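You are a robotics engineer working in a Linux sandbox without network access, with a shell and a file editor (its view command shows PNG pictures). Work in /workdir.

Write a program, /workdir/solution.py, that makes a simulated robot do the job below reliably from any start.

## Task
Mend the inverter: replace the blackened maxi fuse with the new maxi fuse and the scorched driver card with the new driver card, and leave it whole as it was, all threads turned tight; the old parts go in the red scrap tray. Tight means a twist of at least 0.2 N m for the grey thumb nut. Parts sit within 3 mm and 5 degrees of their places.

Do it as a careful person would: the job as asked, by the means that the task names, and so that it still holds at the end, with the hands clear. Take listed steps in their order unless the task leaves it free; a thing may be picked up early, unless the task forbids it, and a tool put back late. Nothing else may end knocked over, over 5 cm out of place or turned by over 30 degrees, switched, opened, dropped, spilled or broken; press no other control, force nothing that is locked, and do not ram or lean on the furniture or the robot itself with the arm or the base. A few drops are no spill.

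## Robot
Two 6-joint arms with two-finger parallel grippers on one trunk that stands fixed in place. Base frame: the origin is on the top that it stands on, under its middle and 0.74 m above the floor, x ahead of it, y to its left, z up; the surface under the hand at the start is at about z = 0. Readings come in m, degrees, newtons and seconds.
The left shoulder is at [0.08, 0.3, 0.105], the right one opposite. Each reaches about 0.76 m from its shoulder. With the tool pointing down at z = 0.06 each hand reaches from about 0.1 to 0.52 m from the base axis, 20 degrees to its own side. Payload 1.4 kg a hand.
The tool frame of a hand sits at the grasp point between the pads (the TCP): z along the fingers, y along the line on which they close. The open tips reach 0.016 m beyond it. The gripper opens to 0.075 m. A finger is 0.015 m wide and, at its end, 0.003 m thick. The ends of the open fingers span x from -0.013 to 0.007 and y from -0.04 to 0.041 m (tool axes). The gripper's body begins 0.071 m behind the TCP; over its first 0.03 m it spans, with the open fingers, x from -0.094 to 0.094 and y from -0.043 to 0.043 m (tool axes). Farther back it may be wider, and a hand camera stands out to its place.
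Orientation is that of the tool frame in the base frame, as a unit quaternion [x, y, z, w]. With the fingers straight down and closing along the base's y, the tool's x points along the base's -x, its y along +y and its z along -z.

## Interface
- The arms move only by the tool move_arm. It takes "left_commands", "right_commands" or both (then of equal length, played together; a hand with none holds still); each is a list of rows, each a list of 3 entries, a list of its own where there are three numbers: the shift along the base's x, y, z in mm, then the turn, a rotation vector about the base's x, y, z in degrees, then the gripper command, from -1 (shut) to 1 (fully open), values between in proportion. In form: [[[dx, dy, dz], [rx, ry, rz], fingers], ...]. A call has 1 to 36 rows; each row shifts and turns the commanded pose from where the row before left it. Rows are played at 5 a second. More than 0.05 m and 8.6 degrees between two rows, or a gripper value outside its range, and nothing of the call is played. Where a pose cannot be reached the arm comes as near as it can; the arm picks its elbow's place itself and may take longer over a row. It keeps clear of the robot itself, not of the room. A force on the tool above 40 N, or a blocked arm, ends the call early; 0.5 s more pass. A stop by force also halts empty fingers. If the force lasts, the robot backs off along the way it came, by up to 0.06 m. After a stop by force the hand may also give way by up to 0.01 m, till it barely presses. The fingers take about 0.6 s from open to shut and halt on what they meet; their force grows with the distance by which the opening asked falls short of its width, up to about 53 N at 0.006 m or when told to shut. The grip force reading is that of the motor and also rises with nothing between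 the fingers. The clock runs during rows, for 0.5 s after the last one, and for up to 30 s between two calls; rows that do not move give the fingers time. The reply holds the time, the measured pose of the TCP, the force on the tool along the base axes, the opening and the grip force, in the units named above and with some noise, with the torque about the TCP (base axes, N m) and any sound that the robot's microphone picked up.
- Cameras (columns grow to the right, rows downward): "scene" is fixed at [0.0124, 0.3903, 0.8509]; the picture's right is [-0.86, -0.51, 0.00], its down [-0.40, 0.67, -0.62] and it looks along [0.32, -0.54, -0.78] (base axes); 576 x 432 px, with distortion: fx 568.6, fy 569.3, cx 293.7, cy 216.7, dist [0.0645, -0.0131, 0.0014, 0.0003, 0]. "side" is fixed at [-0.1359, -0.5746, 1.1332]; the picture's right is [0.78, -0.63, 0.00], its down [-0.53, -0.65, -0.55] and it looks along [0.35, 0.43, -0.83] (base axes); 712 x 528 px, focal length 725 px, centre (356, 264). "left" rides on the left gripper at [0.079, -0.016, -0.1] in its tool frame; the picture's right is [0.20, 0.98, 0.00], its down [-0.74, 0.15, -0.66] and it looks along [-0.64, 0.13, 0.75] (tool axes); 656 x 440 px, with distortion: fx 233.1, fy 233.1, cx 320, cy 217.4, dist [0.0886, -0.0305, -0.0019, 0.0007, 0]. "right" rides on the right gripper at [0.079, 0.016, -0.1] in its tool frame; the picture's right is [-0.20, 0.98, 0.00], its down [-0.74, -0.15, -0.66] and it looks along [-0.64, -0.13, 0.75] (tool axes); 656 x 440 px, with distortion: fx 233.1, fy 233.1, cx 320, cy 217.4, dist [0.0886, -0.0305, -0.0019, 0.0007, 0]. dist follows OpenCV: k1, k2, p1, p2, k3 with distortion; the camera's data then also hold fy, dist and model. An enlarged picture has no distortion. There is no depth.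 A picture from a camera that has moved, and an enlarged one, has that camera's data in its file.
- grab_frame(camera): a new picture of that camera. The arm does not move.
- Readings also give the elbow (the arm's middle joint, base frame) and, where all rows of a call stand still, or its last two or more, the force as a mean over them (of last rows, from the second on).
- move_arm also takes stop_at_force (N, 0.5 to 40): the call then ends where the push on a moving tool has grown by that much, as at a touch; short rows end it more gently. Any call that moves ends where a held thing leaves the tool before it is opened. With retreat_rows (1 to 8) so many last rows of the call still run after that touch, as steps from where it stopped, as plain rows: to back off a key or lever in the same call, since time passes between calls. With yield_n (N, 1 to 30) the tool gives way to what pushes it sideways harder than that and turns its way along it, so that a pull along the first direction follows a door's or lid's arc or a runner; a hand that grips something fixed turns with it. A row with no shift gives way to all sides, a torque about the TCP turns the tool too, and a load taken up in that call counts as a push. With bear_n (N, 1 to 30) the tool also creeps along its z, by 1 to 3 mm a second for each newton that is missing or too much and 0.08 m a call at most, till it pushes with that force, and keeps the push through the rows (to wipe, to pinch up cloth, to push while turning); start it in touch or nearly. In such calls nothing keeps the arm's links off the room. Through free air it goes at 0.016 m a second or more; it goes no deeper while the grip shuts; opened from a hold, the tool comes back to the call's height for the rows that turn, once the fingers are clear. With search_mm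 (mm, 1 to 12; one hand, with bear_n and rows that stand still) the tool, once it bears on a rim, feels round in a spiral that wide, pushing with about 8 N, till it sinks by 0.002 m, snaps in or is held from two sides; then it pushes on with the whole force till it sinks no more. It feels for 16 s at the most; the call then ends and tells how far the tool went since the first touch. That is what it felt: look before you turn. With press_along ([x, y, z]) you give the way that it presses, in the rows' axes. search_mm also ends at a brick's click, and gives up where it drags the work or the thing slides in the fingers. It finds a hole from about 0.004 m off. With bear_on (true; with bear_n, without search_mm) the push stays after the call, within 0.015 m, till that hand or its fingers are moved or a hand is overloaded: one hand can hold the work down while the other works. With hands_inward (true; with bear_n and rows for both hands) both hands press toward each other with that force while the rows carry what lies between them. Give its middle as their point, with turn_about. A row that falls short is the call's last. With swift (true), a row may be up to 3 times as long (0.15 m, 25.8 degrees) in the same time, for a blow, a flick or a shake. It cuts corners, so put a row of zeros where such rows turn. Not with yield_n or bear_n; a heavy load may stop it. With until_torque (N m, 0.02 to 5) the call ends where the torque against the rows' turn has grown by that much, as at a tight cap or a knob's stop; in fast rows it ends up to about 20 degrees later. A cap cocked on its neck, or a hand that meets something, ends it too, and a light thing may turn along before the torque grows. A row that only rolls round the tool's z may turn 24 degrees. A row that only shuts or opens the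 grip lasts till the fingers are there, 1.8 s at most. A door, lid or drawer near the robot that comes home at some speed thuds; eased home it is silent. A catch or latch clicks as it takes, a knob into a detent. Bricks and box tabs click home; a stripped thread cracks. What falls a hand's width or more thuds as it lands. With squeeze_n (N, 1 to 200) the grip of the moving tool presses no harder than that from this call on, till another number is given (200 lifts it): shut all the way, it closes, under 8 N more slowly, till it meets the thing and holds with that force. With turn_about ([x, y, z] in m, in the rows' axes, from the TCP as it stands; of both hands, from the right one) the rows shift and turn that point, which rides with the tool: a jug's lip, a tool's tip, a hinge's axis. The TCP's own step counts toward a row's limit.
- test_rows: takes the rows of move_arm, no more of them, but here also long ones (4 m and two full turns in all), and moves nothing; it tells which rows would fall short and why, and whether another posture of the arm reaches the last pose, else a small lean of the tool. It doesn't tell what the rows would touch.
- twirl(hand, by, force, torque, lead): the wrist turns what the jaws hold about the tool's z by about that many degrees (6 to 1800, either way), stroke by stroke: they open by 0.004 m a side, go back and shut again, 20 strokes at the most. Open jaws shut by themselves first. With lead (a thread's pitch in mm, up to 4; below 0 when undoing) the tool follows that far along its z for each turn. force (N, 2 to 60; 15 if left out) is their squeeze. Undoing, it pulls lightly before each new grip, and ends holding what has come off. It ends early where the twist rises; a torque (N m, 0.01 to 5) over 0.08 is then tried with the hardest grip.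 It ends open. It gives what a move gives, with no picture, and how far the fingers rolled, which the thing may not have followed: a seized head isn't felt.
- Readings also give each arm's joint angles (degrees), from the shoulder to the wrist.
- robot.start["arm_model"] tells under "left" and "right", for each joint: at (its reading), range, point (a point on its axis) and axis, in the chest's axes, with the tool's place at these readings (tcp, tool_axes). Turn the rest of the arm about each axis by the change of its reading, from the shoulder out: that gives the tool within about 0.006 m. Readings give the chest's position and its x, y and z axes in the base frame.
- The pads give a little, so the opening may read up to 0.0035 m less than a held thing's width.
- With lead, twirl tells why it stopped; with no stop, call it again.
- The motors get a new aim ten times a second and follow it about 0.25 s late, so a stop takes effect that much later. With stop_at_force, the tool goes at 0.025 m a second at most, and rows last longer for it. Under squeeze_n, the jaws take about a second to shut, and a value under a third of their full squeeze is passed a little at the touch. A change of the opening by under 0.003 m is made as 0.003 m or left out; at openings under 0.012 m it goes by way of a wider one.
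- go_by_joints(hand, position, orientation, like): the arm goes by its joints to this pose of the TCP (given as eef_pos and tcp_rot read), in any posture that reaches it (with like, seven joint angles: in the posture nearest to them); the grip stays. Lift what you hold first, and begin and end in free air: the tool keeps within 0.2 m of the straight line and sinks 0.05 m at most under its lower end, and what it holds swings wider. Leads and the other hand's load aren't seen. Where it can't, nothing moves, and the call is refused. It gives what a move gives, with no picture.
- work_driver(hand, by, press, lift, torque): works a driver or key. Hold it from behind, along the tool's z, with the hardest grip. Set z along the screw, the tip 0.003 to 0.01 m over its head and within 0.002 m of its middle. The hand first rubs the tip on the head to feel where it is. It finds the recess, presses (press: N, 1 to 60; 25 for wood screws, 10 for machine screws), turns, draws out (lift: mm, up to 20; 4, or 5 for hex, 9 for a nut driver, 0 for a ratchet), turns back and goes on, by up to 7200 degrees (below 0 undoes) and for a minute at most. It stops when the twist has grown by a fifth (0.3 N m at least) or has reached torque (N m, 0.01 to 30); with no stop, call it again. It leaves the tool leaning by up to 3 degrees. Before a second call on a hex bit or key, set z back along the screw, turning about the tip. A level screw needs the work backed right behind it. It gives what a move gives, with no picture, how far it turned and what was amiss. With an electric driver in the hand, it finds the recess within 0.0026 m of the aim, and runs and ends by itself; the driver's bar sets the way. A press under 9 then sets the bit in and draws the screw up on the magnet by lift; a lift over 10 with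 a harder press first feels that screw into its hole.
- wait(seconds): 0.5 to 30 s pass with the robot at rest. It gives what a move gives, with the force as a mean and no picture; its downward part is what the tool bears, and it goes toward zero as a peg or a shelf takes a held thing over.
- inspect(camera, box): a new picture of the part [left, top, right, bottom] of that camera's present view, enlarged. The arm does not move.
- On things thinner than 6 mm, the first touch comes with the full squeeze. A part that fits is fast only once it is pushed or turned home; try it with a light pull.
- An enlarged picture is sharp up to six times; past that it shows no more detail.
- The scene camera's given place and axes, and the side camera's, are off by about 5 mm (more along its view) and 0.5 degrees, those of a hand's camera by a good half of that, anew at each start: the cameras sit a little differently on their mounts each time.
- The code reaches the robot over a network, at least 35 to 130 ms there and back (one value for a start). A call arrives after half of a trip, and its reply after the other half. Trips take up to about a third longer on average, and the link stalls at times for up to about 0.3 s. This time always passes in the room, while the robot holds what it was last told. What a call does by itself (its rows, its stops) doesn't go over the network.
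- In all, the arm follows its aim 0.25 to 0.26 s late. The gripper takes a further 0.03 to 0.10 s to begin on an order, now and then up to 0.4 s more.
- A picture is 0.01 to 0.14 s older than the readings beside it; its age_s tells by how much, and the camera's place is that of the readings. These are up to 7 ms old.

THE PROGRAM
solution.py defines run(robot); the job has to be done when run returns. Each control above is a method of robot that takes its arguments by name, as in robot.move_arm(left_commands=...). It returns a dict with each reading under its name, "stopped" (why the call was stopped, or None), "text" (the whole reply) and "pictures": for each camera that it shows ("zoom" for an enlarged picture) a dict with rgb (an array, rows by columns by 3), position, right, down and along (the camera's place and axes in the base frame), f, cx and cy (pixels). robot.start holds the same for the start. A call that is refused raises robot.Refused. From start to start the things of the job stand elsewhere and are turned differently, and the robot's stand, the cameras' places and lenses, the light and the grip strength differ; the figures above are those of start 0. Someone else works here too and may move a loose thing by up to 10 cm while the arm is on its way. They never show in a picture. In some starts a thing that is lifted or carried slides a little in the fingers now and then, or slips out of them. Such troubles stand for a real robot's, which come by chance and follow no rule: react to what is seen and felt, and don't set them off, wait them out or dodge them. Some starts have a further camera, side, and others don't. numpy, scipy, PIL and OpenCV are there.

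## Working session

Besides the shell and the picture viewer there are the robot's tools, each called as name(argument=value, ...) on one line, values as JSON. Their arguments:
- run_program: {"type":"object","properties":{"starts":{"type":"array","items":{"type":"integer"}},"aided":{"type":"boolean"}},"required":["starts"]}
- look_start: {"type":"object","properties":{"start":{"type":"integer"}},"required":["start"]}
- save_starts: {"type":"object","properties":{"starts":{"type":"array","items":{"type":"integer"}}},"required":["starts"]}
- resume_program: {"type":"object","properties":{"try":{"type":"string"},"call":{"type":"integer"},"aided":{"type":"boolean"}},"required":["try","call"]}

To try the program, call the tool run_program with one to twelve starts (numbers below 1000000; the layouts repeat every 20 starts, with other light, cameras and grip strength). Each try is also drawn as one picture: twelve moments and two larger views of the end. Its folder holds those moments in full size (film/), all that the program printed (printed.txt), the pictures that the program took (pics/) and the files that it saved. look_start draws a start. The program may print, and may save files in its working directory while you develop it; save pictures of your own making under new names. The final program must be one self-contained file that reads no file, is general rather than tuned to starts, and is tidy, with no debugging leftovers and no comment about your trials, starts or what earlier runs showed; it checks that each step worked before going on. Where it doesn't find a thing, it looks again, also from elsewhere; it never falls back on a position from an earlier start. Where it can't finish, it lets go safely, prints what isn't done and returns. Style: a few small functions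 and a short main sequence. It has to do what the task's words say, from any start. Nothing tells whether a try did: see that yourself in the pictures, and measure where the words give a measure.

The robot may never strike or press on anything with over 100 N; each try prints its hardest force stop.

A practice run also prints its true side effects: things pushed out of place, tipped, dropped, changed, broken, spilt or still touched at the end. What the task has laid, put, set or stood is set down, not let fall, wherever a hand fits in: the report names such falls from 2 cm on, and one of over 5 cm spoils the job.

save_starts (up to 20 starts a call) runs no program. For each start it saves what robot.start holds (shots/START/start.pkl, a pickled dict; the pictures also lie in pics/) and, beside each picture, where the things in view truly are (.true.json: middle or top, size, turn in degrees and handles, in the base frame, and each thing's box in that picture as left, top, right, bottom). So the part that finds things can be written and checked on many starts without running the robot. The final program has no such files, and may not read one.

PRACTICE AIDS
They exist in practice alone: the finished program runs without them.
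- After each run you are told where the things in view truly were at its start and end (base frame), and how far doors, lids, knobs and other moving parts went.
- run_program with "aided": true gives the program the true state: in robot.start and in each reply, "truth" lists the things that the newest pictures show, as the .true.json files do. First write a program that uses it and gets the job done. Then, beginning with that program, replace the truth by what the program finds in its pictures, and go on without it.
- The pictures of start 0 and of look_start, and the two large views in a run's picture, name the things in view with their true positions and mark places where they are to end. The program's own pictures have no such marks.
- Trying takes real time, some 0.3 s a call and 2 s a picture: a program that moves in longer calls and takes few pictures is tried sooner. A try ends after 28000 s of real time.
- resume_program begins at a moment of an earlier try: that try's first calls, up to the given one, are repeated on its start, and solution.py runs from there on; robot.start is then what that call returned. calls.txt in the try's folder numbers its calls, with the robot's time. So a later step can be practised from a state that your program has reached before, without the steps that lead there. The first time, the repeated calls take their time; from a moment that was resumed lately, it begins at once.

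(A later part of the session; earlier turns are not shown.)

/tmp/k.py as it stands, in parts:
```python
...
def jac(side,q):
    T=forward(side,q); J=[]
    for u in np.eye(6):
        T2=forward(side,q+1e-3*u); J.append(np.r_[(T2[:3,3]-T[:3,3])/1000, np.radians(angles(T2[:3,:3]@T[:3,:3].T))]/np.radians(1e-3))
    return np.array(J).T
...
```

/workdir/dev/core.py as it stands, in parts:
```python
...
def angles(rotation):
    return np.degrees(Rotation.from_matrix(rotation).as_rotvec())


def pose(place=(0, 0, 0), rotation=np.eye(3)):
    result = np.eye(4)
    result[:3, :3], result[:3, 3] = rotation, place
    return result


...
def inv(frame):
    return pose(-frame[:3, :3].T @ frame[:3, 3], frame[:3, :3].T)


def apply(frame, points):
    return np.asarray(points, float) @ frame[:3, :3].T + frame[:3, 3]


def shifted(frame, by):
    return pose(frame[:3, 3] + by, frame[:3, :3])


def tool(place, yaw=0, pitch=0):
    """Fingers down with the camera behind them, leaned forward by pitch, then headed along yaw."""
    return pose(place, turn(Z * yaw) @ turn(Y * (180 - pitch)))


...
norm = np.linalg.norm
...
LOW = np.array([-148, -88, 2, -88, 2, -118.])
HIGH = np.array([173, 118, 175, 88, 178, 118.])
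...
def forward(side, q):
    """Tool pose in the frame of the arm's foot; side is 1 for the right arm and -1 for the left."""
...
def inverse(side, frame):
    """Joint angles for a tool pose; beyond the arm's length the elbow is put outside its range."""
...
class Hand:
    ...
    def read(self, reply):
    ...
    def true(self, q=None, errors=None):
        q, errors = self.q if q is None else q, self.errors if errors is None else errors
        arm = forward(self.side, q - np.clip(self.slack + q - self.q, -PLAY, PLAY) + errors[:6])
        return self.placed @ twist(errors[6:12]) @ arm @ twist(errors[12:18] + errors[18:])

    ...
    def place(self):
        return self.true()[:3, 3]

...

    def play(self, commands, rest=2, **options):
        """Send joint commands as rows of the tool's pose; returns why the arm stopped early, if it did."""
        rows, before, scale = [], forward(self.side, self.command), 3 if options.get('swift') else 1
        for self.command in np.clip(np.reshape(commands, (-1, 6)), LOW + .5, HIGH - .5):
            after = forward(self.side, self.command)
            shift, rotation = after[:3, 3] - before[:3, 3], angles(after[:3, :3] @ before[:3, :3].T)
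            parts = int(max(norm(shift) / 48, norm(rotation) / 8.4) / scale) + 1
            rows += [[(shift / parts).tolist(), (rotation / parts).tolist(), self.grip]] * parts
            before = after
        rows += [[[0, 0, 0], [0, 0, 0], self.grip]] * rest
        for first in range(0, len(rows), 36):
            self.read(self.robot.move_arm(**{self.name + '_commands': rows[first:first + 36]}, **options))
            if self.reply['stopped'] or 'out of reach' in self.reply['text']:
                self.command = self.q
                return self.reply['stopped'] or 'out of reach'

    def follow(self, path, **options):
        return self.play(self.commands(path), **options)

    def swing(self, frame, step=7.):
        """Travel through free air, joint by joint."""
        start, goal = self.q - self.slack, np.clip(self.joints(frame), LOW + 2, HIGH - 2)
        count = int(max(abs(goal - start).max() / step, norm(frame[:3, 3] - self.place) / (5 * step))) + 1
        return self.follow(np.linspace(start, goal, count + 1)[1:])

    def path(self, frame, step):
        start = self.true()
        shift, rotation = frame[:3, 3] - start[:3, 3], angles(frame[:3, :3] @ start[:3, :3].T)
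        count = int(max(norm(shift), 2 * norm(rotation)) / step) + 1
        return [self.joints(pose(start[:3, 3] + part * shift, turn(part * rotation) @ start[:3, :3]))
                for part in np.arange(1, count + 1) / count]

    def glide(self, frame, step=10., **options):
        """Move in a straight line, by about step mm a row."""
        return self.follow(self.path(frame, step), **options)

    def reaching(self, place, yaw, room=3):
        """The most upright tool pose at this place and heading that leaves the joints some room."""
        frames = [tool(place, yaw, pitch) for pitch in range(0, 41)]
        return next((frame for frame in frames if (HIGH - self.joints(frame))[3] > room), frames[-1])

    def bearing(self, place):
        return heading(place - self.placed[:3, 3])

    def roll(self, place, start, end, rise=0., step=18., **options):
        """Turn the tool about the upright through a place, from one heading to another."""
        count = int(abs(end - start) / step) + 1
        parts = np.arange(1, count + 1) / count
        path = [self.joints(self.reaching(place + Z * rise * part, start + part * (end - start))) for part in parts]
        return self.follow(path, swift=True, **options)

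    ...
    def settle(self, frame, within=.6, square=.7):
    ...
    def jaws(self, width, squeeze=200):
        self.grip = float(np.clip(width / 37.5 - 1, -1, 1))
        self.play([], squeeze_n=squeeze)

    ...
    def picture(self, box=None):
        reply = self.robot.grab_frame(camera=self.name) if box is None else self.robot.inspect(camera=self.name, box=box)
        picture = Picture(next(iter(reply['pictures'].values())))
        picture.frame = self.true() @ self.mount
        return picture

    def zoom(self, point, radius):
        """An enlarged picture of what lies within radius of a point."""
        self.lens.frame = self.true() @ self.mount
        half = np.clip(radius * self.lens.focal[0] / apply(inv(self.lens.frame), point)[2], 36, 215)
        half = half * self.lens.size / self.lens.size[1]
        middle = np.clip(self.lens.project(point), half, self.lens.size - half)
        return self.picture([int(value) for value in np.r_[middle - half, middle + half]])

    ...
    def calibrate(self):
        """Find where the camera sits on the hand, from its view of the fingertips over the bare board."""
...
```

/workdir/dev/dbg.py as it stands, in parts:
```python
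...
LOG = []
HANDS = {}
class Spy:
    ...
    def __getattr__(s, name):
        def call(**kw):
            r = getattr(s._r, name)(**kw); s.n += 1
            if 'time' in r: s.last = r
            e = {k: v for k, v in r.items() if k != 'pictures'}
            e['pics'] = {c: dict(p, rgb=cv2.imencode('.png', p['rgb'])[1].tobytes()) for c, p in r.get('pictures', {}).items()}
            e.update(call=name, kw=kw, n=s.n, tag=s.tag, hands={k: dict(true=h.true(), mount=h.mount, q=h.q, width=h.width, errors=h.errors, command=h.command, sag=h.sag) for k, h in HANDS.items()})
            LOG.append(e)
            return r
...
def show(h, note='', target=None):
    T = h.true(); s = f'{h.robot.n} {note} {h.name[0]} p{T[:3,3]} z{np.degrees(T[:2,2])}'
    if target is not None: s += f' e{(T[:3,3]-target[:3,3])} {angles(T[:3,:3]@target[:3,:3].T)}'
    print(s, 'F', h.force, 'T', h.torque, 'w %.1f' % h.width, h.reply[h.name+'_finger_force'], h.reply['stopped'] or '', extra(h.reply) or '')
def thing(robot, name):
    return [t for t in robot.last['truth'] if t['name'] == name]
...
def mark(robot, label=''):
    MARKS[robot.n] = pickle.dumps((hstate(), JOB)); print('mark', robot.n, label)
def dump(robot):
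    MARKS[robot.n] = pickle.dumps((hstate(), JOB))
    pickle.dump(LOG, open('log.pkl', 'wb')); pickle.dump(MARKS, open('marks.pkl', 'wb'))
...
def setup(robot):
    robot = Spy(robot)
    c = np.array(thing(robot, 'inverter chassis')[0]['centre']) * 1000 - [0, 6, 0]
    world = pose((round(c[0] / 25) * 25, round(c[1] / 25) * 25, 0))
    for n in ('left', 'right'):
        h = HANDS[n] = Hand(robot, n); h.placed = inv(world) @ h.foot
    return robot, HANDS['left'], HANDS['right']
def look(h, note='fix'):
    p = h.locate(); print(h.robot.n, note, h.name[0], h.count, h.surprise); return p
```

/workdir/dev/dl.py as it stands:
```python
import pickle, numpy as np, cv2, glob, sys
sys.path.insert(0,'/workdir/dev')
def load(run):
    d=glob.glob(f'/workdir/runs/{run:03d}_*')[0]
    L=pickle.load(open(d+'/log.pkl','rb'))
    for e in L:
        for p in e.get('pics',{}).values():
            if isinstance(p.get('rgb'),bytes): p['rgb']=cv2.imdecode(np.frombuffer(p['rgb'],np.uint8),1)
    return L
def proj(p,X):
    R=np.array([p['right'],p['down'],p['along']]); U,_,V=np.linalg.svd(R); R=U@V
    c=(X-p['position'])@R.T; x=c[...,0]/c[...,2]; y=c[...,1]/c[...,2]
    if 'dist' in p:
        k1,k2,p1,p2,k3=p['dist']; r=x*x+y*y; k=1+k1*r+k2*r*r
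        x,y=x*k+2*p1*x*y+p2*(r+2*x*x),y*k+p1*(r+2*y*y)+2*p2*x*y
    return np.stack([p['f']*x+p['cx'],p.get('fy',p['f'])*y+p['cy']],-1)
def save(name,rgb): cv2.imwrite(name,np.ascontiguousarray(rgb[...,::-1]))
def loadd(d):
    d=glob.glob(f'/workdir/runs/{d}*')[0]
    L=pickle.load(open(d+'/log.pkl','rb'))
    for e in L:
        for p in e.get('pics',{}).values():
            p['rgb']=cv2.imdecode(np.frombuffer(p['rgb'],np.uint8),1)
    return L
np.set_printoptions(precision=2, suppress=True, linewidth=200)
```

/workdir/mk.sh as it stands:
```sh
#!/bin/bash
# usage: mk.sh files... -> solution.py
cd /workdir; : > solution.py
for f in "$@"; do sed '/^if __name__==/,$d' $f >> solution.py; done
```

```bash
cd /workdir && cat > /tmp/k2.py <<'E'
import sys,pickle; sys.path.insert(0,'/workdir/dev')
from dl import *; from core import *
exec(open('/tmp/k.py').read().split('for run,name')[0])
L=pickle.load(open(glob.glob(f'/workdir/runs/009*')[0]+'/log.pkl','rb'))
name='left';side=-1; foot=pose((60,300,105)); D=[]
for e in L:
    if e['call']=='move_arm' and e['tag']=='k':
        T=pose(1000*np.array(e[name+'_eef_pos']),Rotation.from_quat(e[name+'_tcp_rot']).as_matrix())
        q=inverse(side,inv(foot)@T); J=jac(side,q); w=np.r_[e[name+'_wrist_force'],e[name+'_ft_torque']]
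        dq=e['hands']['left']['command']-q
        print(e['n'],dq,-J.T@w,w[:3],(e['stopped'] or '')[:70])
E
python3 /tmp/k2.py
```

```text
20 [-0.31  0.68  0.9  -0.76 -0.14 -0.26] [-0.23  0.7   0.77  0.04  0.17 -0.08] [ 0.9 -0.9  2.8] 
22 [-0.37  1.53  1.23 -1.71  0.81 -0.15] [-0.43  1.79  1.44 -0.25  0.19 -0.06] [ 0.2 -1.6  7.3] 
24 [-0.35  2.04  2.11 -3.08  0.82  0.18] [-0.68  3.34  2.99 -0.21  0.3  -0.01] [ 1.4 -2.1 13.3] 
26 [-0.31  3.08  3.24 -5.15  0.84  0.67] [-0.52  4.96  4.65 -0.24  0.15  0.1 ] [ 2.7 -1.1 20. ] 
28 [-0.26  4.64  3.78 -7.11  0.85  1.02] [-0.39  6.29  5.33 -0.93  0.13  0.14] [ 1.3 -0.7 26.6] 
30 [ 0.32  5.61  4.3  -8.83  0.7   0.7 ] [-0.12  7.35  5.95 -1.27 -0.06  0.15] [ 0.5  0.1 31.3] 
32 [ 0.65  5.46  4.42 -8.96 -0.72  0.24] [ 0.53  7.2   5.39 -1.67 -0.53  0.11] [-1.1  1.8 31.3] 
33 [ 0.71  5.52  4.25 -8.79 -2.47  0.21] [ 0.71  7.77  6.53 -1.13 -0.79  0.17] [ 1.3  2.6 32.8] 
34 [-0.81  5.71  4.22 -8.71  0.48  0.38] [-0.91  7.61  6.6  -0.98  0.34 -0.06] [ 2.4 -3.  32.1] 
35 [-0.99  5.68  4.26 -8.74  2.    0.18] [-0.98  7.47  5.96 -1.44  0.44 -0.  ] [ 0.6 -3.1 32.2] 
36 [ 0.38  5.69  4.22 -8.71  0.58 -0.16] [ 0.23  7.24  5.68 -1.5  -0.13  0.01] [-0.2  0.7 31.4] 
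37 [ 0.33  6.23  4.48 -8.94  0.44 -0.21] [ 0.22  7.51  4.69 -2.44 -0.15  0.01] [-4.5  0.2 33.2] 
38 [ 0.24  6.79  4.69 -9.16  0.41 -0.18] [ 0.18  8.48  6.04 -2.03 -0.18  0.01] [-2.2  0.3 36.3] 
39 [ 0.23  4.93  4.51 -9.02  0.35 -0.19] [ 0.19  7.23  5.76 -1.37 -0.13 -0.01] [ 0.   0.5 31. ] 
40 [ 0.27  4.69  4.12 -8.59  0.4  -0.15] [ 0.08  6.61  5.5  -1.08 -0.09 -0.01] [ 0.6  0.2 28.3] 
41 [ 0.28  5.89  4.06 -8.51  0.36 -0.14] [-0.18  7.35  4.98 -2.09  0.08 -0.09] [-3.1 -1.3 32.3] 
42 [ 0.25  5.85  4.94 -8.56  0.35 -0.17] [-0.01  8.18  6.77 -1.31 -0.07 -0.02] [ 1.  -0.1 34.8] 
43 [ 0.18  5.88  5.76 -8.51  0.35 -0.24] [ 0.18  8.49  7.42 -1.04 -0.19  0.02] [ 2.4  0.8 35.8] 
44 [ 0.09  5.48  3.83 -8.88  0.23 -0.21] [ 0.27  7.21  4.67 -2.22 -0.21  0.03] [-3.8  0.5 31.7] 
45 [ 0.2   5.33  3.22 -9.14  0.34 -0.22] [ 0.18  6.34  4.12 -1.94 -0.1  -0.06] [-3.2  0.  27.8] 
46 [ 0.12  5.21  4.68 -9.13  0.2  -0.18] [ 0.32  7.7   6.52 -1.12 -0.24  0.03] [ 1.7  1.2 32.5] 
47 [ 0.13  5.4   4.64 -7.66  0.21 -0.18] [ 0.29  7.71  6.53 -1.07 -0.22  0.03] [ 1.6  1.1 32.4] 
48 [ 0.13  5.32  4.62 -6.18  0.2  -0.18] [ 0.25  7.54  6.47 -0.93 -0.22  0.06] [ 1.9  1.1 31.4] 
49 [  0.18   5.32   4.53 -10.48   0.21  -0.12] [ 0.06  7.72  6.25 -1.36 -0.12 -0.01] [ 0.7  0.1 32.9] 
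50 [  0.03   5.38   4.48 -11.86   0.1   -0.16] [ 0.17  7.63  5.69 -1.8  -0.18 -0.  ] [-1.1  0.3 33.2] 
51 [ 0.05  5.38  4.48 -8.98  0.09 -0.14] [ 0.21  7.7   6.23 -1.32 -0.16  0.03] [ 0.6  0.7 32.7] 
52 [ 0.25  5.51  4.4  -8.9   1.49 -0.16] [-0.17  7.67  6.11 -1.43  0.1  -0.08] [ 0.3 -0.9 32.8] 
53 [-0.01  5.42  4.46 -8.97  2.63 -0.31] [ 0.11  7.52  5.97 -1.45 -0.14  0.02] [ 0.2  0.3 32.3] 
54 [-0.11  5.48  4.48 -8.96 -1.52 -0.29] [ 0.04  7.75  6.49 -1.17 -0.16 -0.  ] [ 1.4  0.1 32.8] 
55 [-0.06  5.48  4.44 -8.92 -2.91 -0.25] [ 0.16  7.41  5.83 -1.45 -0.32 -0.06] [ 0.   0.2 31.8] 
56 [ 0.04  5.52  4.36 -8.87 -0.13 -0.26] [ 0.04  7.43  5.86 -1.4  -0.1  -0.06] [ 0.  -0.2 31.7] 
57 [ 0.02  5.5   4.38 -8.87 -0.14  1.1 ] [-0.31  7.36  6.   -1.25  0.03  0.11] [ 0.8 -0.7 31.3] 
58 [-0.01  5.49  4.37 -8.85 -0.39  1.55] [-0.22  7.43  5.85 -1.46 -0.1   0.24] [ 0.  -0.1 31.9] 
59 [-0.07  5.53  4.4  -8.9  -0.25 -1.64] [ 0.08  7.77  6.62 -1.06 -0.21 -0.17] [ 1.8 -0.3 32.7] 
60 [-0.03  5.53  4.35 -8.86  0.12 -1.73] [-0.19  8.02  6.65 -1.24 -0.04 -0.24] [ 1.3 -1.4 33.9] 
61 [-0.09  5.43  4.45 -8.99  0.11  1.09] [-0.17  7.59  6.16 -1.31 -0.1   0.13] [ 0.7 -0.2 32.3] 
73 [ 0.46  0.49  1.2  -1.2   0.67  0.72] [ 0.53  1.13  1.27  0.16 -0.13  0.03] [0.4 2.2 4.4] 
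75 [ 0.56  1.03  2.02 -2.57  0.75  0.81] [ 0.55  2.46  2.84  0.34  0.05 -0.04] [1.8 2.4 9.8] 
77 [ 0.57  1.86  2.55 -3.67  0.76  0.82] [ 0.32  3.58  3.94  0.4   0.25 -0.07] [ 2.3  1.6 14.2] 
79 [ 0.57  3.4   3.42 -5.69  0.72  0.82] [ 0.77  5.23  4.89 -0.25  0.17 -0.02] [-0.2  2.8 22.1] 
81 [ 0.67  4.56  4.11 -7.83  0.77  0.83] [ 0.67  7.    6.03 -0.75  0.54  0.02] [-1.7  2.2 30.2] 
83 [ 0.71  5.71  4.99 -9.96  0.81  0.87] [ 1.25  8.46  7.14 -0.99  0.37  0.03] [-2.9  4.1 36.6] 
85 [  1.96   5.69   5.   -10.01   0.71   0.78] [ 2.14  8.05  6.33 -1.35 -0.12  0.13] [-5.4  7.1 35.4] 
86 [ 2.49  5.89  5.02 -9.92 -0.23  0.81] [ 3.12  8.24  6.41 -1.54 -0.52  0.2 ] [-6.6 10.7 36.7] 
87 [ 0.48  5.81  4.59 -9.47  2.39  1.3 ] [ 0.78  7.63  5.83 -1.48  0.58  0.16] [-4.7  2.4 34.1] 
88 [-0.01  5.87  4.3  -9.2   3.64  1.31] [ 0.54  7.7   5.78 -1.57  0.84  0.23] [-5.   1.7 34.6] 
89 [ 1.96  5.88  4.42 -9.33  2.75  1.27] [ 1.88  8.29  6.14 -1.64  0.15  0.19] [-7.   6.  36.8] 
90 [ 1.71  6.74  4.44 -9.34  2.38  1.2 ] [ 1.99  8.12  5.05 -2.39 -0.03  0.37] [-10.6   6.1  37. ] 
91 [  1.75   8.51   5.37 -10.07   2.52   1.3 ] [ 0.1   2.02  2.07  0.22  0.25 -0.08] [0.7 0.3 7.7] stopped in row 3 (left hand): the force on the tool passed its limit a
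92 [ 1.59  5.21  4.34 -9.1   2.19  1.23] [ 1.83  9.02  7.61 -1.12  0.28  0.08] [-4.   6.3 39.5] 
93 [ 1.64  4.43  4.25 -8.98  2.25  1.28] [ 1.97  8.57  7.29 -0.95  0.07  0.16] [-4.   7.1 37.2] 
94 [ 1.73  7.14  4.91 -9.57  2.44  1.27] [ 0.05  2.09  2.06 -0.01  0.22 -0.05] [0.4 0.2 8.8] stopped in row 3 (left hand): the force on the tool passed its limit a
95 [ 1.75  7.03  5.92 -9.68  2.49  1.37] [ 0.09  1.6   1.35 -0.25  0.11  0.05] [-0.6  0.4  7.2] stopped in row 4 (left hand): the force on the tool passed its limit a
96 [ 1.7   7.11  6.72 -9.56  2.44  1.41] [ 0.1   1.98  1.92 -0.07  0.18  0.  ] [0.2 0.5 8.5] stopped in row 4 (left hand): the force on the tool passed its limit a
97 [ 1.58  5.92  3.54 -9.11  2.23  1.22] [ 1.93  8.07  5.12 -2.38 -0.02  0.37] [-10.1   6.   37. ] 
98 [ 1.47  5.46  3.26 -9.72  2.06  1.12] [ 1.6   7.84  4.61 -2.58  0.21  0.38] [-10.6   4.6  36. ] 
99 [  1.59   6.38   5.74 -10.46   2.3    1.23] [ 0.3   1.72  1.26 -0.44 -0.03  0.1 ] [-1.5  1.1  7.9] stopped in row 3 (left hand): the force on the tool passed its limit a
100 [ 1.64  6.43  5.67 -8.89  2.41  1.36] [ 0.3   1.64  1.52 -0.15 -0.02  0.  ] [-0.2  1.1  7.2] stopped in row 5 (left hand): the force on the tool passed its limit a
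101 [ 1.35  5.42  5.   -6.82  1.9   1.17] [ 2.06  8.99  7.58 -0.98  0.06  0.17] [-3.9  7.4 38.6] 
102 [  1.54   6.45   5.63 -11.81   2.25   1.17] [ 0.28  1.64  1.64 -0.03 -0.01  0.04] [0.2 1.3 7. ] stopped in row 2 (left hand): the force on the tool passed its limit a
103 [  1.51   6.47   5.57 -13.17   2.2    1.31] [ 0.3   1.86  1.83 -0.04  0.07 -0.03] [0.2 1.1 7.9] stopped in row 4 (left hand): the force on the tool passed its limit a
104 [  1.47   6.59   5.44 -10.07   2.15   1.27] [0.2  1.85 1.86 0.   0.1  0.  ] [0.4 0.9 7.8] stopped in row 5 (left hand): the force on the tool passed its limit a
105 [  1.41   6.6    5.51 -10.18   3.55   1.21] [ 0.25  1.66  1.39 -0.26 -0.04  0.1 ] [-0.8  1.1  7.4] stopped in row 5 (left hand): the force on the tool passed its limit a
106 [  1.43   6.59   5.51 -10.18   5.05   1.23] [-0.13  1.39  1.   -0.39  0.18  0.06] [-0.9 -0.5  6.5] stopped in row 5 (left hand): the force on the tool passed its limit a
107 [  1.4    6.73   5.38 -10.04   0.6    1.2 ] [ 0.13  1.62  1.5  -0.14  0.05  0.03] [-0.1  0.6  7.1] stopped in row 5 (left hand): the force on the tool passed its limit a
108 [ 1.39  6.87  5.22 -9.86 -0.84  1.19] [ 0.23  1.54  1.36 -0.18 -0.02  0.04] [-0.5  0.9  6.8] stopped in row 5 (left hand): the force on the tool passed its limit a
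109 [ 1.35  6.95  5.17 -9.83  2.    1.15] [ 0.06  1.73  1.65 -0.02  0.13  0.02] [0.1 0.4 7.2] stopped in row 5 (left hand): the force on the tool passed its limit a
110 [ 1.4   6.84  5.28 -9.93  2.05  2.62] [ 0.07  1.49  1.17 -0.29  0.09  0.03] [-0.8  0.2  6.7] stopped in row 5 (left hand): the force on the tool passed its limit a
111 [ 1.37  6.92  5.2  -9.97  1.92  3.04] [ 0.23  1.76  1.54 -0.24  0.07 -0.02] [-0.5  0.7  7.9] stopped in row 5 (left hand): the force on the tool passed its limit a
112 [ 1.31  7.01  5.12 -9.74  1.96 -0.15] [ 0.31  1.67  1.44 -0.22  0.01  0.02] [-0.7  1.1  7.4] stopped in row 5 (left hand): the force on the tool passed its limit a
113 [ 1.28  6.72  5.37 -9.82  2.04 -0.45] [-0.15  1.88  1.83 -0.07  0.25  0.01] [ 0.5 -0.3  8.1] stopped in row 5 (left hand): the force on the tool passed its limit a
114 [ 1.29  6.76  5.33 -9.82  2.03  2.31] [ 0.18  2.08  1.91 -0.16  0.11  0.04] [-0.2  0.8  9. ] stopped in row 5 (left hand): the force on the tool passed its limit a
```

```bash
cd /workdir
python3 - <<'E'
s=open('dev/core.py').read()
s=s.replace("APEX =","STIFFNESS = np.radians([80, 80, 80, 10, 10, 10])\nAPEX =")
a=s.index("    def play(self"); b=s.index("    def follow(self")
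s=s[:a]+'''    def play(self, commands, rest=2, first=0, **options):
        """Send joint commands as rows of the tool's pose; returns why the arm stopped early, if it did."""
        still = [[0, 0, 0], [0, 0, 0], self.grip]
        rows, before, scale = [still] * first, forward(self.side, self.command), 3 if options.get('swift') else 1
        for self.command in np.clip(np.reshape(commands, (-1, 6)), LOW + .5, HIGH - .5):
            after = forward(self.side, self.command)
            shift, rotation = after[:3, 3] - before[:3, 3], angles(after[:3, :3] @ before[:3, :3].T)
            parts = int(max(norm(shift) / 48, norm(rotation) / 8.4) / scale) + 1
            rows += [[(shift / parts).tolist(), (rotation / parts).tolist(), self.grip]] * parts
            before = after
        rows += [still] * rest
        for begin in range(0, len(rows), 36):
            self.read(self.robot.move_arm(**{self.name + '_commands': rows[begin:begin + 36]}, **options))
            if self.reply['stopped'] or 'out of reach' in self.reply['text']:
                self.command = self.q
                return self.reply['stopped'] or 'out of reach'

    def strain(self, q, force):
        """How far the command has to lie beyond the joint angles q for the tool to push with a force."""
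        here = self.true(q)[:3, 3]
        levers = np.array([self.true(q + .5 * unit)[:3, 3] - here for unit in np.eye(6)]) / np.radians(.5) / 1000
        return levers @ force / STIFFNESS

'''+s[b:]
s=s.replace('''    def follow(self, path, **options):
        return self.play(self.commands(path), **options)
''','''    def follow(self, path, force=None, **options):
        commands = self.commands(path)
        if force is not None:
            commands = [command + self.strain(q, force) for command, q in zip(commands, path)]
        return self.play(commands, **options)
''')
s=s.replace("def roll(self, place, start, end, rise=0., step=18., **options):","def roll(self, place, start, end, rise=0., step=22., **options):")
open('dev/core.py','w').write(s)
s=open('dev/dbg.py').read()
s=s.replace("e.update(call=name,","e.update(real=time.time(), call=name,")
s+='''def truth(robot, name):
    h = HANDS['left']
    return [np.round(apply(h.placed @ inv(h.foot), 1000 * np.array(t.get('centre', t.get('top'))))).tolist() + [t['yaw'], t.get('tilt')] for t in thing(robot, name)]
'''
open('dev/dbg.py','w').write(s)
E
cat > dev/e7.py <<'E'
def unscrew(h,n,spot):
    robot=h.robot; b=h.bearing(n); a0,a1=b-100,b+100
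    h.jaws(46); h.swing(h.reaching(n+Z*135,b)); look(h); h.swing(h.reaching(n+Z*122,a0)); look(h); h.settle(h.reaching(n+Z*122,a0),1)
    p=n+Z*100; h.glide(h.reaching(p,a0),5); h.settle(h.reaching(p,a0),1); show(h,'down')
    for k in range(16):
        h.jaws(0,20); z0=h.place[2]
        h.roll(p,a0,a1,.5,force=Z*2,rest=0)
        h.glide(h.reaching(p+Z*.5,a1),force=Z*7,rest=1); print(k,h.place-p,h.force,h.torque,'%.1f'%h.width,h.reply['time'],h.reply['stopped'] or '',end=' ')
        if h.place[2]>z0+5: break
        p=p+Z*.5
        h.glide(h.reaching(p,a1),rest=0); h.jaws(46); h.roll(p,a1,a0,rest=1); print(h.place-p)
    show(h,'free'); h.glide(h.reaching(n+Z*122,a1),5); h.zoom(n+Z*95,35)
    h.swing(h.reaching(n+Z*130,b)); h.swing(h.reaching(spot+Z*130,h.bearing(spot))); f=h.reaching(spot+Z*50,h.bearing(spot)); h.glide(f); look(h); h.settle(f,1)
    h.glide(shifted(f,-Z*24),5); show(h,'set'); h.jaws(46); h.glide(shifted(f,Z*80)); h.picture()
def run(robot):
    robot,L,R=setup(robot)
    try:
        for h,p,yaw in ((L,(-10,240,110),0),(R,(-10,-340,110),25)):
            print(h.play([h.q+[1,0,2,0,0,0]],stop_at_force=.5)); look(h); h.swing(tool(p,yaw)); look(h)
        print(L.calibrate(), L.cal)
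        R.swing(tool((-150,-450,150),-30,10)); mark(robot)
        unscrew(L,np.array([-51,86,0.]),np.array([-98,100,0.])); mark(robot)
        unscrew(L,np.array([51,86,0.]),np.array([118,84,0.])); mark(robot)
        unscrew(L,np.array([-51,-86,0.]),np.array([-98,50,0.])); mark(robot)
        unscrew(L,np.array([51,-86,0.]),np.array([118,28,0.])); mark(robot)
    finally: dump(robot); print(LOG[-1]['real']-LOG[0]['real'])
E
./mk.sh dev/core.py dev/dbg.py dev/e7.py
```

```text
(no output)
```

run_program(starts=[4], aided=true)

```text
start 4: the program ran to its end; ended at 550 s after 329 calls; force stops 22, the hardest at 44 N; side effects: none; picture: runs/010_start4/film.png
truly, at the start (base frame, m): inverter guard middle [0.325, 0.1, 0.069], turned -90.0 degrees; inverter cover middle [0.325, 0.1, 0.067], turned -90.0 degrees; new maxi fuse middle [0.151, -0.108, 0.005], turned -124.0 degrees; new driver card middle [0.128, -0.208, 0.004], turned 93.0 degrees; grey thumb nut middle [0.274, 0.186, 0.088], turned -90.0 degrees; grey thumb nut middle [0.376, 0.186, 0.088], turned -90.0 degrees; grey thumb nut middle [0.273, 0.014, 0.088], turned -90.0 degrees; grey thumb nut middle [0.376, 0.014, 0.088], turned -90.0 degrees; inv scrap top [0.349, -0.088, 0.012], turned -126.0 degrees; inverter chassis middle [0.325, 0.106, 0.048], turned -90.0 degrees; repair kit board middle [0.375, 0.1, 0.011], turned -90.0 degrees; red scrap tray middle [0.349, -0.088, 0.021], turned -126.0 degrees; inverter leaflet middle [0.643, 0.1, 0.133], turned -90.0 degrees
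truly, at the end (base frame, m): inverter guard middle [0.326, 0.099, 0.07], turned -90.0 degrees; inverter cover middle [0.326, 0.099, 0.068], turned -90.0 degrees; new maxi fuse middle [0.151, -0.108, 0.005], turned -124.0 degrees; new driver card middle [0.128, -0.208, 0.004], turned 93.0 degrees; grey thumb nut middle [0.234, 0.214, 0.019], turned -160.0 degrees; grey thumb nut middle [0.449, 0.181, 0.017], turned -147.0 degrees; grey thumb nut middle [0.221, 0.149, 0.017], turned -140.0 degrees; grey thumb nut middle [0.378, 0.012, 0.088], turned -89.0 degrees; inv scrap top [0.35, -0.089, 0.012], turned -126.0 degrees; inverter leaflet middle [0.643, 0.1, 0.133], turned -90.0 degrees; repair kit board middle [0.376, 0.099, 0.011], turned -90.0 degrees; inverter chassis middle [0.326, 0.105, 0.049], turned -90.0 degrees; red scrap tray middle [0.35, -0.089, 0.021], turned -126.0 degrees
3 -0.11] 25.2 384.4  [-1.07 -0.8  -1.15]
4 [-0.71 -1.8   0.53] [ 3.1 -2.8  0.3] [-0.14 -0.04 -0.04] 25.3 395.5  [-1.29  0.6  -2.34]
5 [-1.11 -2.52 -0.05] [ 5.6 -4.3 -0.3] [-0.25 -0.05 -0.08] 25.2 406.7  [-1.47  0.39 -2.21]
6 [-0.32 -2.16 -0.  ] [ 4.3 -3.5  0.8] [-0.27 -0.13 -0.06] 25.4 417.5  [-1.36 -0.33 -1.23]
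7 [-0.48 -1.44 -0.09] [ 3.6 -3.7  0.3] [-0.15 -0.05 -0.07] 25.1 429.1  [-1.95 -0.02 -1.15]
8 [-0.56 -1.57  0.2 ] [ 3.9 -5.  -0.1] [-0.23 -0.07 -0.06] 25.1 440.7  [-1.67  0.28 -1.86]
9 [-0.26 -1.82  0.14] [ 4.6 -4.8  0.1] [-0.18 -0.04 -0.1 ] 25.1 451.9  [-2.33  0.38 -1.75]
10 [ 1.91 -4.33 11.52] [ 2.3 -3.7  0.1] [ 0.07 -0.03 -0.06] 25.1 462.8  272 free l p[-49.09 -90.33 116.52] z[ 0.74 -1.59] F [ 2.3 -3.7  0.1] T [ 0.07 -0.03 -0.06] w 25.1 16.2  ['stops so far: 1, the hardest at 40 N']
278 fix l 271 [-0.5  -1.48 -2.22 -0.02 -0.18 -0.01]
287 set l p[-103.78   50.92   60.86] z[-0.91 -0.3 ] F [-1.2  0.5  4.1] T [ 0.1  -0.1  -0.04] w 25.0 16.7 stopped in row 6 (left hand): the force on the tool passed its limit at 42 N (the readings are from after the stop); the commanded pose is now the measured one ['stops so far: 3, the hardest at 42 N', 'stopped in row 6 (left hand): the force on the tool passed its limit at 42 N (the readings are from after the stop); the commanded pose is now the measured one']
mark 290 
293 fix l 174 [ 1.58  1.94  1.47 -0.22  0.01  0.1 ]
295 fix l 115 [-3.49 -3.52 -1.8   0.62  0.15  0.22]
312 down l p[-16.23 -16.54 117.87] z[-8.74  8.72] F [-3.1  1.1  2.3] T [-1.1  -1.23 -0.03] w 45.0 0.1 stopped in row 6 (left hand): the force on the tool passed its limit at 40 N (the readings are from after the stop); the commanded pose is now the measured one ['stops so far: 21, the hardest at 44 N', 'stopped in row 6 (left hand): the force on the tool passed its limit at 40 N (the readings are from after the stop); the commanded pose is now the measured one']
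0 [-50.36  43.13  22.17] [-15.6  10.7  -7.3] [-0.84 -0.81 -0.01] 0.0 530.6  315 free l p[  0.64 -42.87 122.17] z[-7.96  1.6 ] F [-15.6  10.7  -7.3] T [-0.84 -0.81 -0.01] w 0.0 0.0  ['left hand out of reach, approached as far as the arm can: row 6 (row 6: joint 4 at its end (1 is at the shoulder); short by 0.004 m and 5.0 degrees)', 'stops so far: 22, the hardest at 44 N']
321 fix l 129 [ 1.9   1.64  2.66 -0.09 -0.19 -0.07]
326 set l p[119.74  27.62  29.7 ] z[ 0.51 -0.23] F [ 2.6 -0.5  1. ] T [0.03 0.05 0.06] w 0.0 0.1  ['stops so far: 22, the hardest at 44 N']
mark 329 
531.928023815155
```

```bash
cd /workdir; cut -c1-170 runs/010_start4/printed.txt | head -70
```

```text
stopped in row 1 (left hand): the force on the tool changed by as much as was asked; the commanded pose now lies on the row's line, as far along as the tool got
2 fix l 258 [-0.24 -2.36 -2.03  0.12  2.16  2.24]
4 fix l 248 [ 0.64 -1.62  0.79  0.12 -0.   -0.01]
stopped in row 1 (right hand): the force on the tool changed by as much as was asked; the commanded pose now lies on the row's line, as far along as the tool got
6 fix r 71 [ 4.98  2.3  -8.42 -0.12 -0.2   1.14]
8 fix r 150 [-0.71 -0.17  3.73  0.05  0.2   0.09]
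True [ 0.57 -3.23 -2.81 -0.3  -0.13  0.02]
mark 15 
18 fix l 295 [0.61 3.71 2.2  0.35 0.29 0.06]
20 fix l 181 [-2.14 -6.2   0.38 -0.4   0.55 -0.  ]
27 down l p[-51.08  86.03  99.68] z[-0.23 -0.07] F [-1.1 -1.7  2.3] T [-0.01  0.07  0.03] w 46.0 0.0  
0 [-0.33 -2.    0.19] [-1.9  1.1 -8.6] [-0.07  0.01 -0.1 ] 25.3 35.7  [-1.16 -1.45 -0.61]
1 [ 0.96  1.12 -0.62] [-1.4  4.3 -2. ] [-0.16 -0.09 -0.13] 25.1 46.5  [-1.02 -0.53 -0.88]
2 [ 0.48 -0.39 -0.44] [ 0.   1.7 -5.3] [-0.06 -0.23 -0.09] 25.1 57.7  [-0.84  0.03 -1.26]
3 [-0.43 -1.   -1.35] [-2.8  2.  -8.3] [-0.13 -0.06 -0.07] 25.2 69.8  [-2.52 -0.94 -1.29]
4 [ 0.38  0.15 -0.38] [-1.5  4.1 -2.9] [-0.15 -0.12 -0.07] 25.0 80.6  [-1.68 -1.31 -0.67]
5 [ 0.27  0.25 -0.34] [-2.8  3.2 -4.7] [-0.15 -0.08 -0.08] 25.3 91.4  [-1.5  -0.95 -1.  ]
6 [ 0.21  0.24 -0.34] [-1.9  3.8 -6.2] [-0.17 -0.16 -0.08] 25.1 102.2  [-1.38 -1.12 -1.53]
7 [ 0.37  0.12 -0.97] [-1.4  3.7 -7.2] [-0.17 -0.12 -0.05] 25.3 114.6  [-1.57 -1.03 -1.05]
8 [ 0.41 -0.64 -0.86] [-0.5  4.5 -5. ] [-0.16 -0.16 -0.1 ] 25.0 125.8  [-1.19 -0.77 -0.97]
9 [ 0.2  -0.31 -0.56] [-1.8  2.6 -4.1] [-0.14 -0.17 -0.07] 25.2 136.9  [-1.62 -1.92 -0.98]
10 [ 2.42 -3.28  4.41] [-2.9  2.5 -3.6] [ 0.07 -0.07 -0.05] 25.1 147.8  90 free l p[-48.58  82.72 109.41] z[ 2.22 -1.81] F [-2.9  2.5 -3.6] T [ 0.07 -0.07 -0.05] w 25.1 1
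96 fix l 275 [ 1.09  1.39 -2.85 -0.    0.04  0.21]
105 set l p[-98.1  105.03  43.58] z[0.74 1.43] F [-1.7 12.8 26.6] T [-0.84 -1.17  0.58] w 25.2 16.6  
mark 108 
111 fix l 231 [ 1.21  1.38  3.38  0.07  0.05 -0.08]
113 fix l 147 [-1.2  -1.43  0.4  -0.24  0.12 -0.03]
118 down l p[ 51.22  85.46 100.47] z[-0.1   0.05] F [-0.5 -0.2  2.5] T [ 0.04  0.   -0.04] w 46.0 0.0  ['stops so far: 1, the hardest at 40 N']
0 [ 0.3  -1.26  1.29] [ 2.7 -1.2 -2.7] [ 0.01 -0.22 -0.08] 25.1 193.4  [-1.81  1.87 -2.77]
1 [ 0.1  -1.73 -1.73] [ 3.2  1.8 -0.3] [-0.16 -0.12 -0.08] 25.3 204.2  [-2.    1.98 -3.27]
2 [ 0.69 -1.57 -0.98] [ 6.  -0.9  0.5] [-0.06 -0.13 -0.09] 25.2 215.2  [-2.98  1.89 -2.77]
3 [ 0.05 -0.8  -0.65] [ 7.3 -1.5  0.2] [-0.1   0.   -0.07] 25.3 226.0  [-2.27  1.29 -2.4 ]
4 [ 0.28 -1.51 -1.36] [ 7.8 -1.1 -0.2] [-0.15  0.08 -0.1 ] 25.2 237.1  [-2.58  1.96 -2.33]
5 [-0.08 -1.16 -1.67] [4.4 0.2 0. ] [-0.16 -0.05 -0.04] 25.2 249.2  [-2.37  1.57 -3.  ]
6 [-0.08 -1.74 -0.97] [ 7.1 -0.2 -0.3] [-0.16 -0.07 -0.1 ] 25.2 260.7  [-2.57  2.64 -3.08]
7 [-0.56 -2.02 -1.76] [ 5.8 -0.8 -0.7] [-0.13 -0.15 -0.12] 25.2 271.6  [-3.05  2.57 -3.43]
8 [-0.23 -1.12 -1.88] [ 5.2 -1.2 -0.4] [-0.07 -0.18 -0.08] 25.3 282.6  [-2.98  2.26 -4.11]
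9 [-0.5  -1.17 -2.54] [ 4.5 -2.2  0. ] [-0.11 -0.32 -0.03] 25.2 293.7  [-3.07  3.11 -2.94]
10 [ 2.7  -2.54  8.59] [ 3.4 -0.5  0.4] [ 0.   -0.02 -0.08] 25.3 305.0  181 free l p[ 53.7   83.46 113.59] z[ 1.2  -1.07] F [ 3.4 -0.5  0.4] T [ 0.   -0.02 -0.08] w 25.3 
187 fix l 207 [-0.05  1.94  2.39  0.1  -0.09  0.19]
192 set l p[120.76  82.92  27.12] z[ 0.48 -0.37] F [ 0.2 -0.2  2.1] T [-0.05  0.06  0.07] w 25.3 16.2  ['stops so far: 1, the hardest at 40 N']
mark 195 
198 fix l 145 [ 2.    1.54 -2.1   0.1   0.35 -0.  ]
200 fix l 135 [-0.12  0.05  1.78  0.67  0.13 -0.05]
209 down l p[-50.58 -86.46  99.94] z[0.07 0.16] F [-3.   1.9 -2.5] T [ 0.03 -0.02  0.05] w 46.3 0.0  ['stops so far: 1, the hardest at 40 N']
0 [-1.26 -1.89  2.43] [ 4.  -6.  -2.3] [-0.03  0.02 -0.09] 25.2 350.8  [-0.25 -0.26  0.29]
1 [-1.29 -2.26  1.47] [ 4.2 -3.1 -0.7] [-0.11  0.05 -0.05] 25.2 361.9  [-0.41  0.29 -0.31]
2 [-0.94 -2.26  1.43] [ 4.2 -4.2 -0.4] [-0.23 -0.09 -0.07] 25.2 373.6  [-0.92 -0.48 -1.46]
3 [-0.75 -2.05  0.38] [ 6.  -3.7 -0.2] [-0.19 -0.03 -0.11] 25.2 384.4  [-1.07 -0.8  -1.15]
4 [-0.71 -1.8   0.53] [ 3.1 -2.8  0.3] [-0.14 -0.04 -0.04] 25.3 395.5  [-1.29  0.6  -2.34]
5 [-1.11 -2.52 -0.05] [ 5.6 -4.3 -0.3] [-0.25 -0.05 -0.08] 25.2 406.7  [-1.47  0.39 -2.21]
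6 [-0.32 -2.16 -0.  ] [ 4.3 -3.5  0.8] [-0.27 -0.13 -0.06] 25.4 417.5  [-1.36 -0.33 -1.23]
7 [-0.48 -1.44 -0.09] [ 3.6 -3.7  0.3] [-0.15 -0.05 -0.07] 25.1 429.1  [-1.95 -0.02 -1.15]
8 [-0.56 -1.57  0.2 ] [ 3.9 -5.  -0.1] [-0.23 -0.07 -0.06] 25.1 440.7  [-1.67  0.28 -1.86]
9 [-0.26 -1.82  0.14] [ 4.6 -4.8  0.1] [-0.18 -0.04 -0.1 ] 25.1 451.9  [-2.33  0.38 -1.75]
10 [ 1.91 -4.33 11.52] [ 2.3 -3.7  0.1] [ 0.07 -0.03 -0.06] 25.1 462.8  272 free l p[-49.09 -90.33 116.52] z[ 0.74 -1.59] F [ 2.3 -3.7  0.1] T [ 0.07 -0.03 -0.06] w 25.1 
278 fix l 271 [-0.5  -1.48 -2.22 -0.02 -0.18 -0.01]
287 set l p[-103.78   50.92   60.86] z[-0.91 -0.3 ] F [-1.2  0.5  4.1] T [ 0.1  -0.1  -0.04] w 25.0 16.7 stopped in row 6 (left hand): the force on the tool passed its li
mark 290 
293 fix l 174 [ 1.58  1.94  1.47 -0.22  0.01  0.1 ]
295 fix l 115 [-3.49 -3.52 -1.8   0.62  0.15  0.22]
312 down l p[-16.23 -16.54 117.87] z[-8.74  8.72] F [-3.1  1.1  2.3] T [-1.1  -1.23 -0.03] w 45.0 0.1 stopped in row 6 (left hand): the force on the tool passed its limit
0 [-50.36  43.13  22.17] [-15.6  10.7  -7.3] [-0.84 -0.81 -0.01] 0.0 530.6  315 free l p[  0.64 -42.87 122.17] z[-7.96  1.6 ] F [-15.6  10.7  -7.3] T [-0.84 -0.81 -0.01] 
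321 fix l 129 [ 1.9   1.64  2.66 -0.09 -0.19 -0.07]
326 set l p[119.74  27.62  29.7 ] z[ 0.51 -0.23] F [ 2.6 -0.5  1. ] T [0.03 0.05 0.06] w 0.0 0.1  ['stops so far: 22, the hardest at 44 N']
mark 329 
531.928023815155
```

View /workdir/runs/010_start4/film.png

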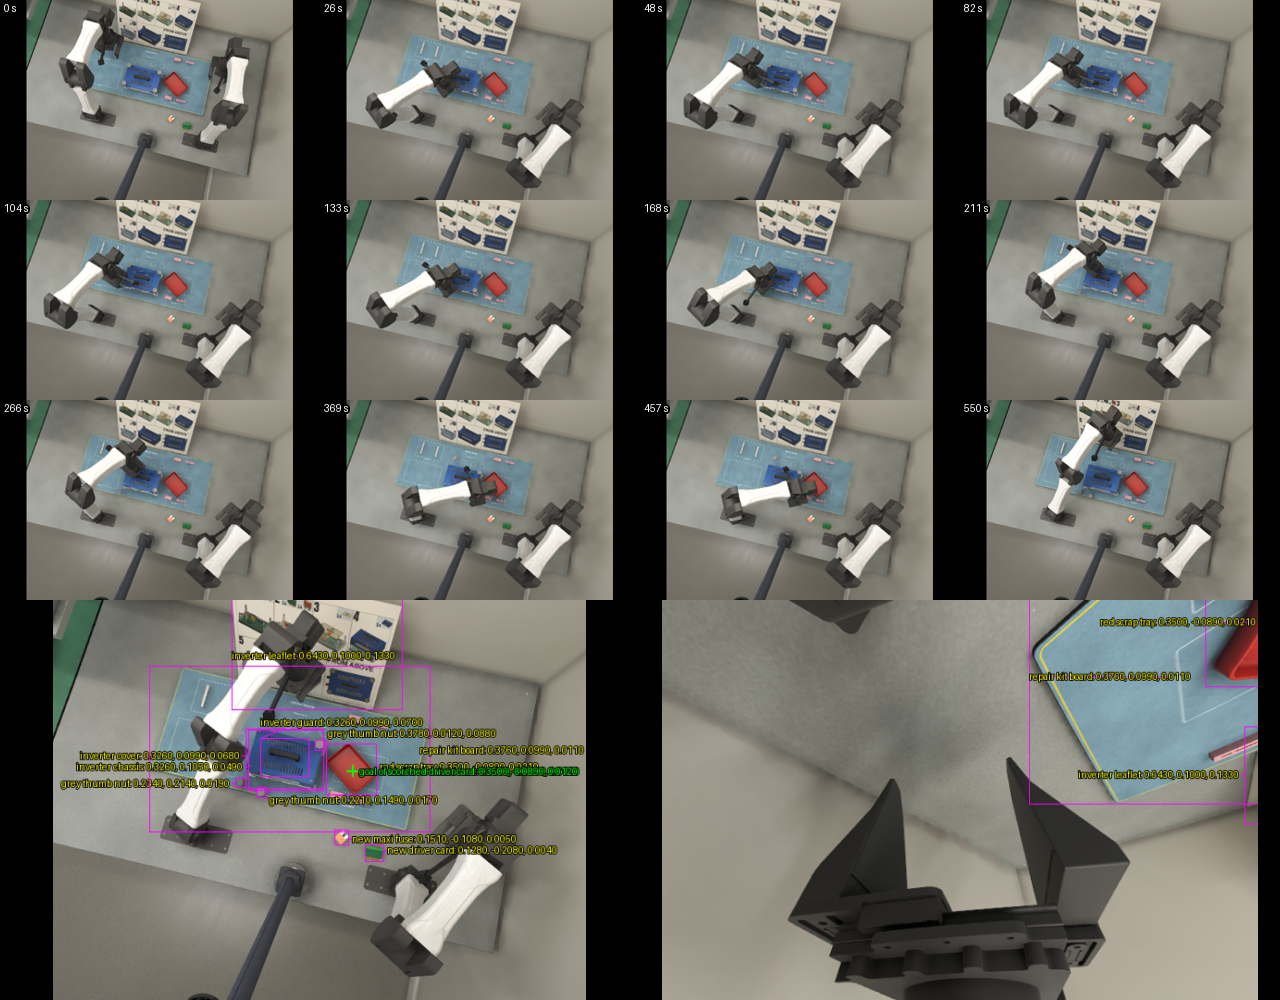

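```bash
cd /workdir; python3 - <<'E'
import sys,pickle,glob
L=pickle.load(open(glob.glob('runs/010*')[0]+'/log.pkl','rb'))
t=0
for a,e in zip(L[:110],L[1:110]):
    if 26<e['n']<42 or e['n']>88: print(e['n'],e['call'],len(e['kw'].get('left_commands',[])),'sim %.1f'%(e.get('time',t)-t),'real %.1f'%(e['real']-a['real']))
    t=e.get('time',t)
E
```

```text
27 move_arm 3 sim 1.2 real 0.5
28 move_arm 2 sim 2.3 real 2.0
29 move_arm 10 sim 2.6 real 4.7
30 move_arm 3 sim 1.2 real 2.0
31 move_arm 1 sim 0.7 real 1.3
32 move_arm 2 sim 1.2 real 0.8
33 move_arm 11 sim 2.8 real 1.5
34 move_arm 2 sim 2.3 real 1.9
35 move_arm 10 sim 2.6 real 4.4
36 move_arm 3 sim 1.2 real 1.9
37 move_arm 1 sim 0.7 real 1.2
38 move_arm 2 sim 1.2 real 0.9
39 move_arm 11 sim 2.8 real 1.5
40 move_arm 2 sim 2.7 real 2.9
41 move_arm 10 sim 2.6 real 4.6
89 move_arm 10 sim 2.5 real 3.5
90 move_arm 3 sim 1.2 real 0.9
91 move_arm 5 sim 1.6 real 1.1
92 inspect 0 sim 0.0 real 0.8
93 move_arm 16 sim 3.8 real 2.7
94 move_arm 4 sim 1.4 real 1.1
95 move_arm 10 sim 2.5 real 2.4
96 grab_frame 0 sim 0.0 real 0.6
97 move_arm 3 sim 1.3 real 1.9
98 move_arm 3 sim 1.1 real 2.1
99 move_arm 3 sim 1.2 real 1.9
100 move_arm 3 sim 1.1 real 1.9
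101 move_arm 3 sim 1.2 real 1.8
102 move_arm 3 sim 1.2 real 1.7
103 move_arm 3 sim 1.1 real 1.7
104 move_arm 3 sim 1.2 real 1.8
105 move_arm 7 sim 1.9 real 3.2
106 move_arm 2 sim 0.8 real 1.5
107 move_arm 12 sim 3.0 real 2.7
108 grab_frame 0 sim 0.0 real 0.6
109 move_arm 2 sim 1.0 real 0.4
110 move_arm 8 sim 2.1 real 0.9
```

```bash
cd /workdir; cat > /tmp/p.py <<'E'
import sys,pickle; sys.path.insert(0,'/workdir/dev')
from dl import *; from core import *
import json
d='runs/003_start9/'
J=json.load(open(d+'pics/077_zoom.json')); print(J)
print(open(d+'solution.py').read()[-900:]); print(open(d+'printed.txt').read()[-1200:])
E
python3 /tmp/p.py
```

```text
{'position': [0.2812, 0.1567, 0.2059], 'right': [0.9774, 0.0881, -0.1922], 'down': [0.1503, 0.3493, 0.9249], 'along': [0.1486, -0.9329, 0.3281], 'f': 400.1, 'cx': 328.5, 'cy': 362.0, 'age_s': 0.045}
P=np.array([0.30,0.3,0.11]); R=tool()
        g.go(h,P,R); g.go(h,P,R,still=2)
        for ax in range(3):
            print('axis',ax)
            for d in [1,1,1,1,1,1,-1,-1,-1,-1,-1,-1,-1,-1,1,1]:
                P=P.copy(); P[ax]+=d*0.002; g.go(h,P,R)
        g.call('grab_frame',camera='left')
        for w in (1,0,-0.5,-1):
            g.go(h,P,R,grip=w,still=2)
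            g.call('inspect',camera='left',box=[220,140,420,280])
        print(g.call('grab_frame',camera='left')['text'])
        g.go(h,[0.3,0.3,0.2],tool(-45,45),grip=1)
        g.go(h,[0.3,0.03,0.25],tool(-90,70))
        g.go('right',[0.33,-0.3,0.15],tool(0,0))
        g.go('right',[0.33,-0.2,0.15],tool(0,0))
        g.call('grab_frame',camera='left')
        g.call('inspect',camera='left',box=[120,0,520,260])
        g.call('grab_frame',camera='scene')
        g.call('grab_frame',camera='right')
    finally: g.save()

dR [-0.5  0.2  0. ] F [0.4, 0.0, -0.5] T [-0.04, 0.03, 0.0] w 0.0749 0.1 None []
54 t 42.9 left p [301.  298.4 109.2] dp [ 1.  -1.6 -0.8] dR [-0.5  0.2  0. ] F [0.0, 0.1, -0.1] T [0.0, -0.05, -0.02] w 0.0749 0.0 None []
56 t 44.4 left p [301.1 298.5 109.2] dp [ 1.1 -1.5 -0.8] dR [-0.5  0.2  0. ] F [0.3, 0.3, 0.1] T [-0.03, -0.04, 0.02] w 0.0378 0.0 None []
58 t 46.2 left p [301.1 298.5 109.3] dp [ 1.1 -1.5 -0.7] dR [-0.5  0.2  0. ] F [-0.9, 0.3, -0.3] T [-0.03, 0.0, 0.03] w 0.0191 0.0 None []
60 t 47.7 left p [301.1 298.6 109.3] dp [ 1.1 -1.4 -0.7] dR [-0.5  0.2  0. ] F [0.5, -0.8, -1.1] T [-0.05, -0.03, 0.01] w 0.0 39.6 None []
taken
63 t 50.2 left p [302.9 305.8 198.9] dp [ 2.9  5.8 -1.1] dR [1.1 1.2 2.9] F [2.5, 0.3, 1.7] T [0.06, 0.01, 0.07] w 0.0749 0.1 None []
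64 t 52.4 left p [298.6  39.5 235.1] dp [ -1.4   9.5 -14.9] dR [2.4 1.2 1.2] F [-3.6, 0.5, -2.1] T [0.16, 0.0, 0.03] w 0.0749 0.0 None []
65 t 53.5 right p [ 334.6 -296.2  151.1] dp [4.6 3.8 1.1] dR [ 0.6 -0.5 -0.2] F [4.4, 1.2, 2.3] T [0.03, 0.01, -0.02] w 0.0749 0.0 None []
66 t 54.6 right p [ 325.3 -203.4  150.4] dp [-4.7 -3.4  0.4] dR [ 0.7 -0.1  1.9] F [-5.4, -0.9, -3.0] T [-0.03, -0.04, 0.04] w 0.0749 0.2 None []
```

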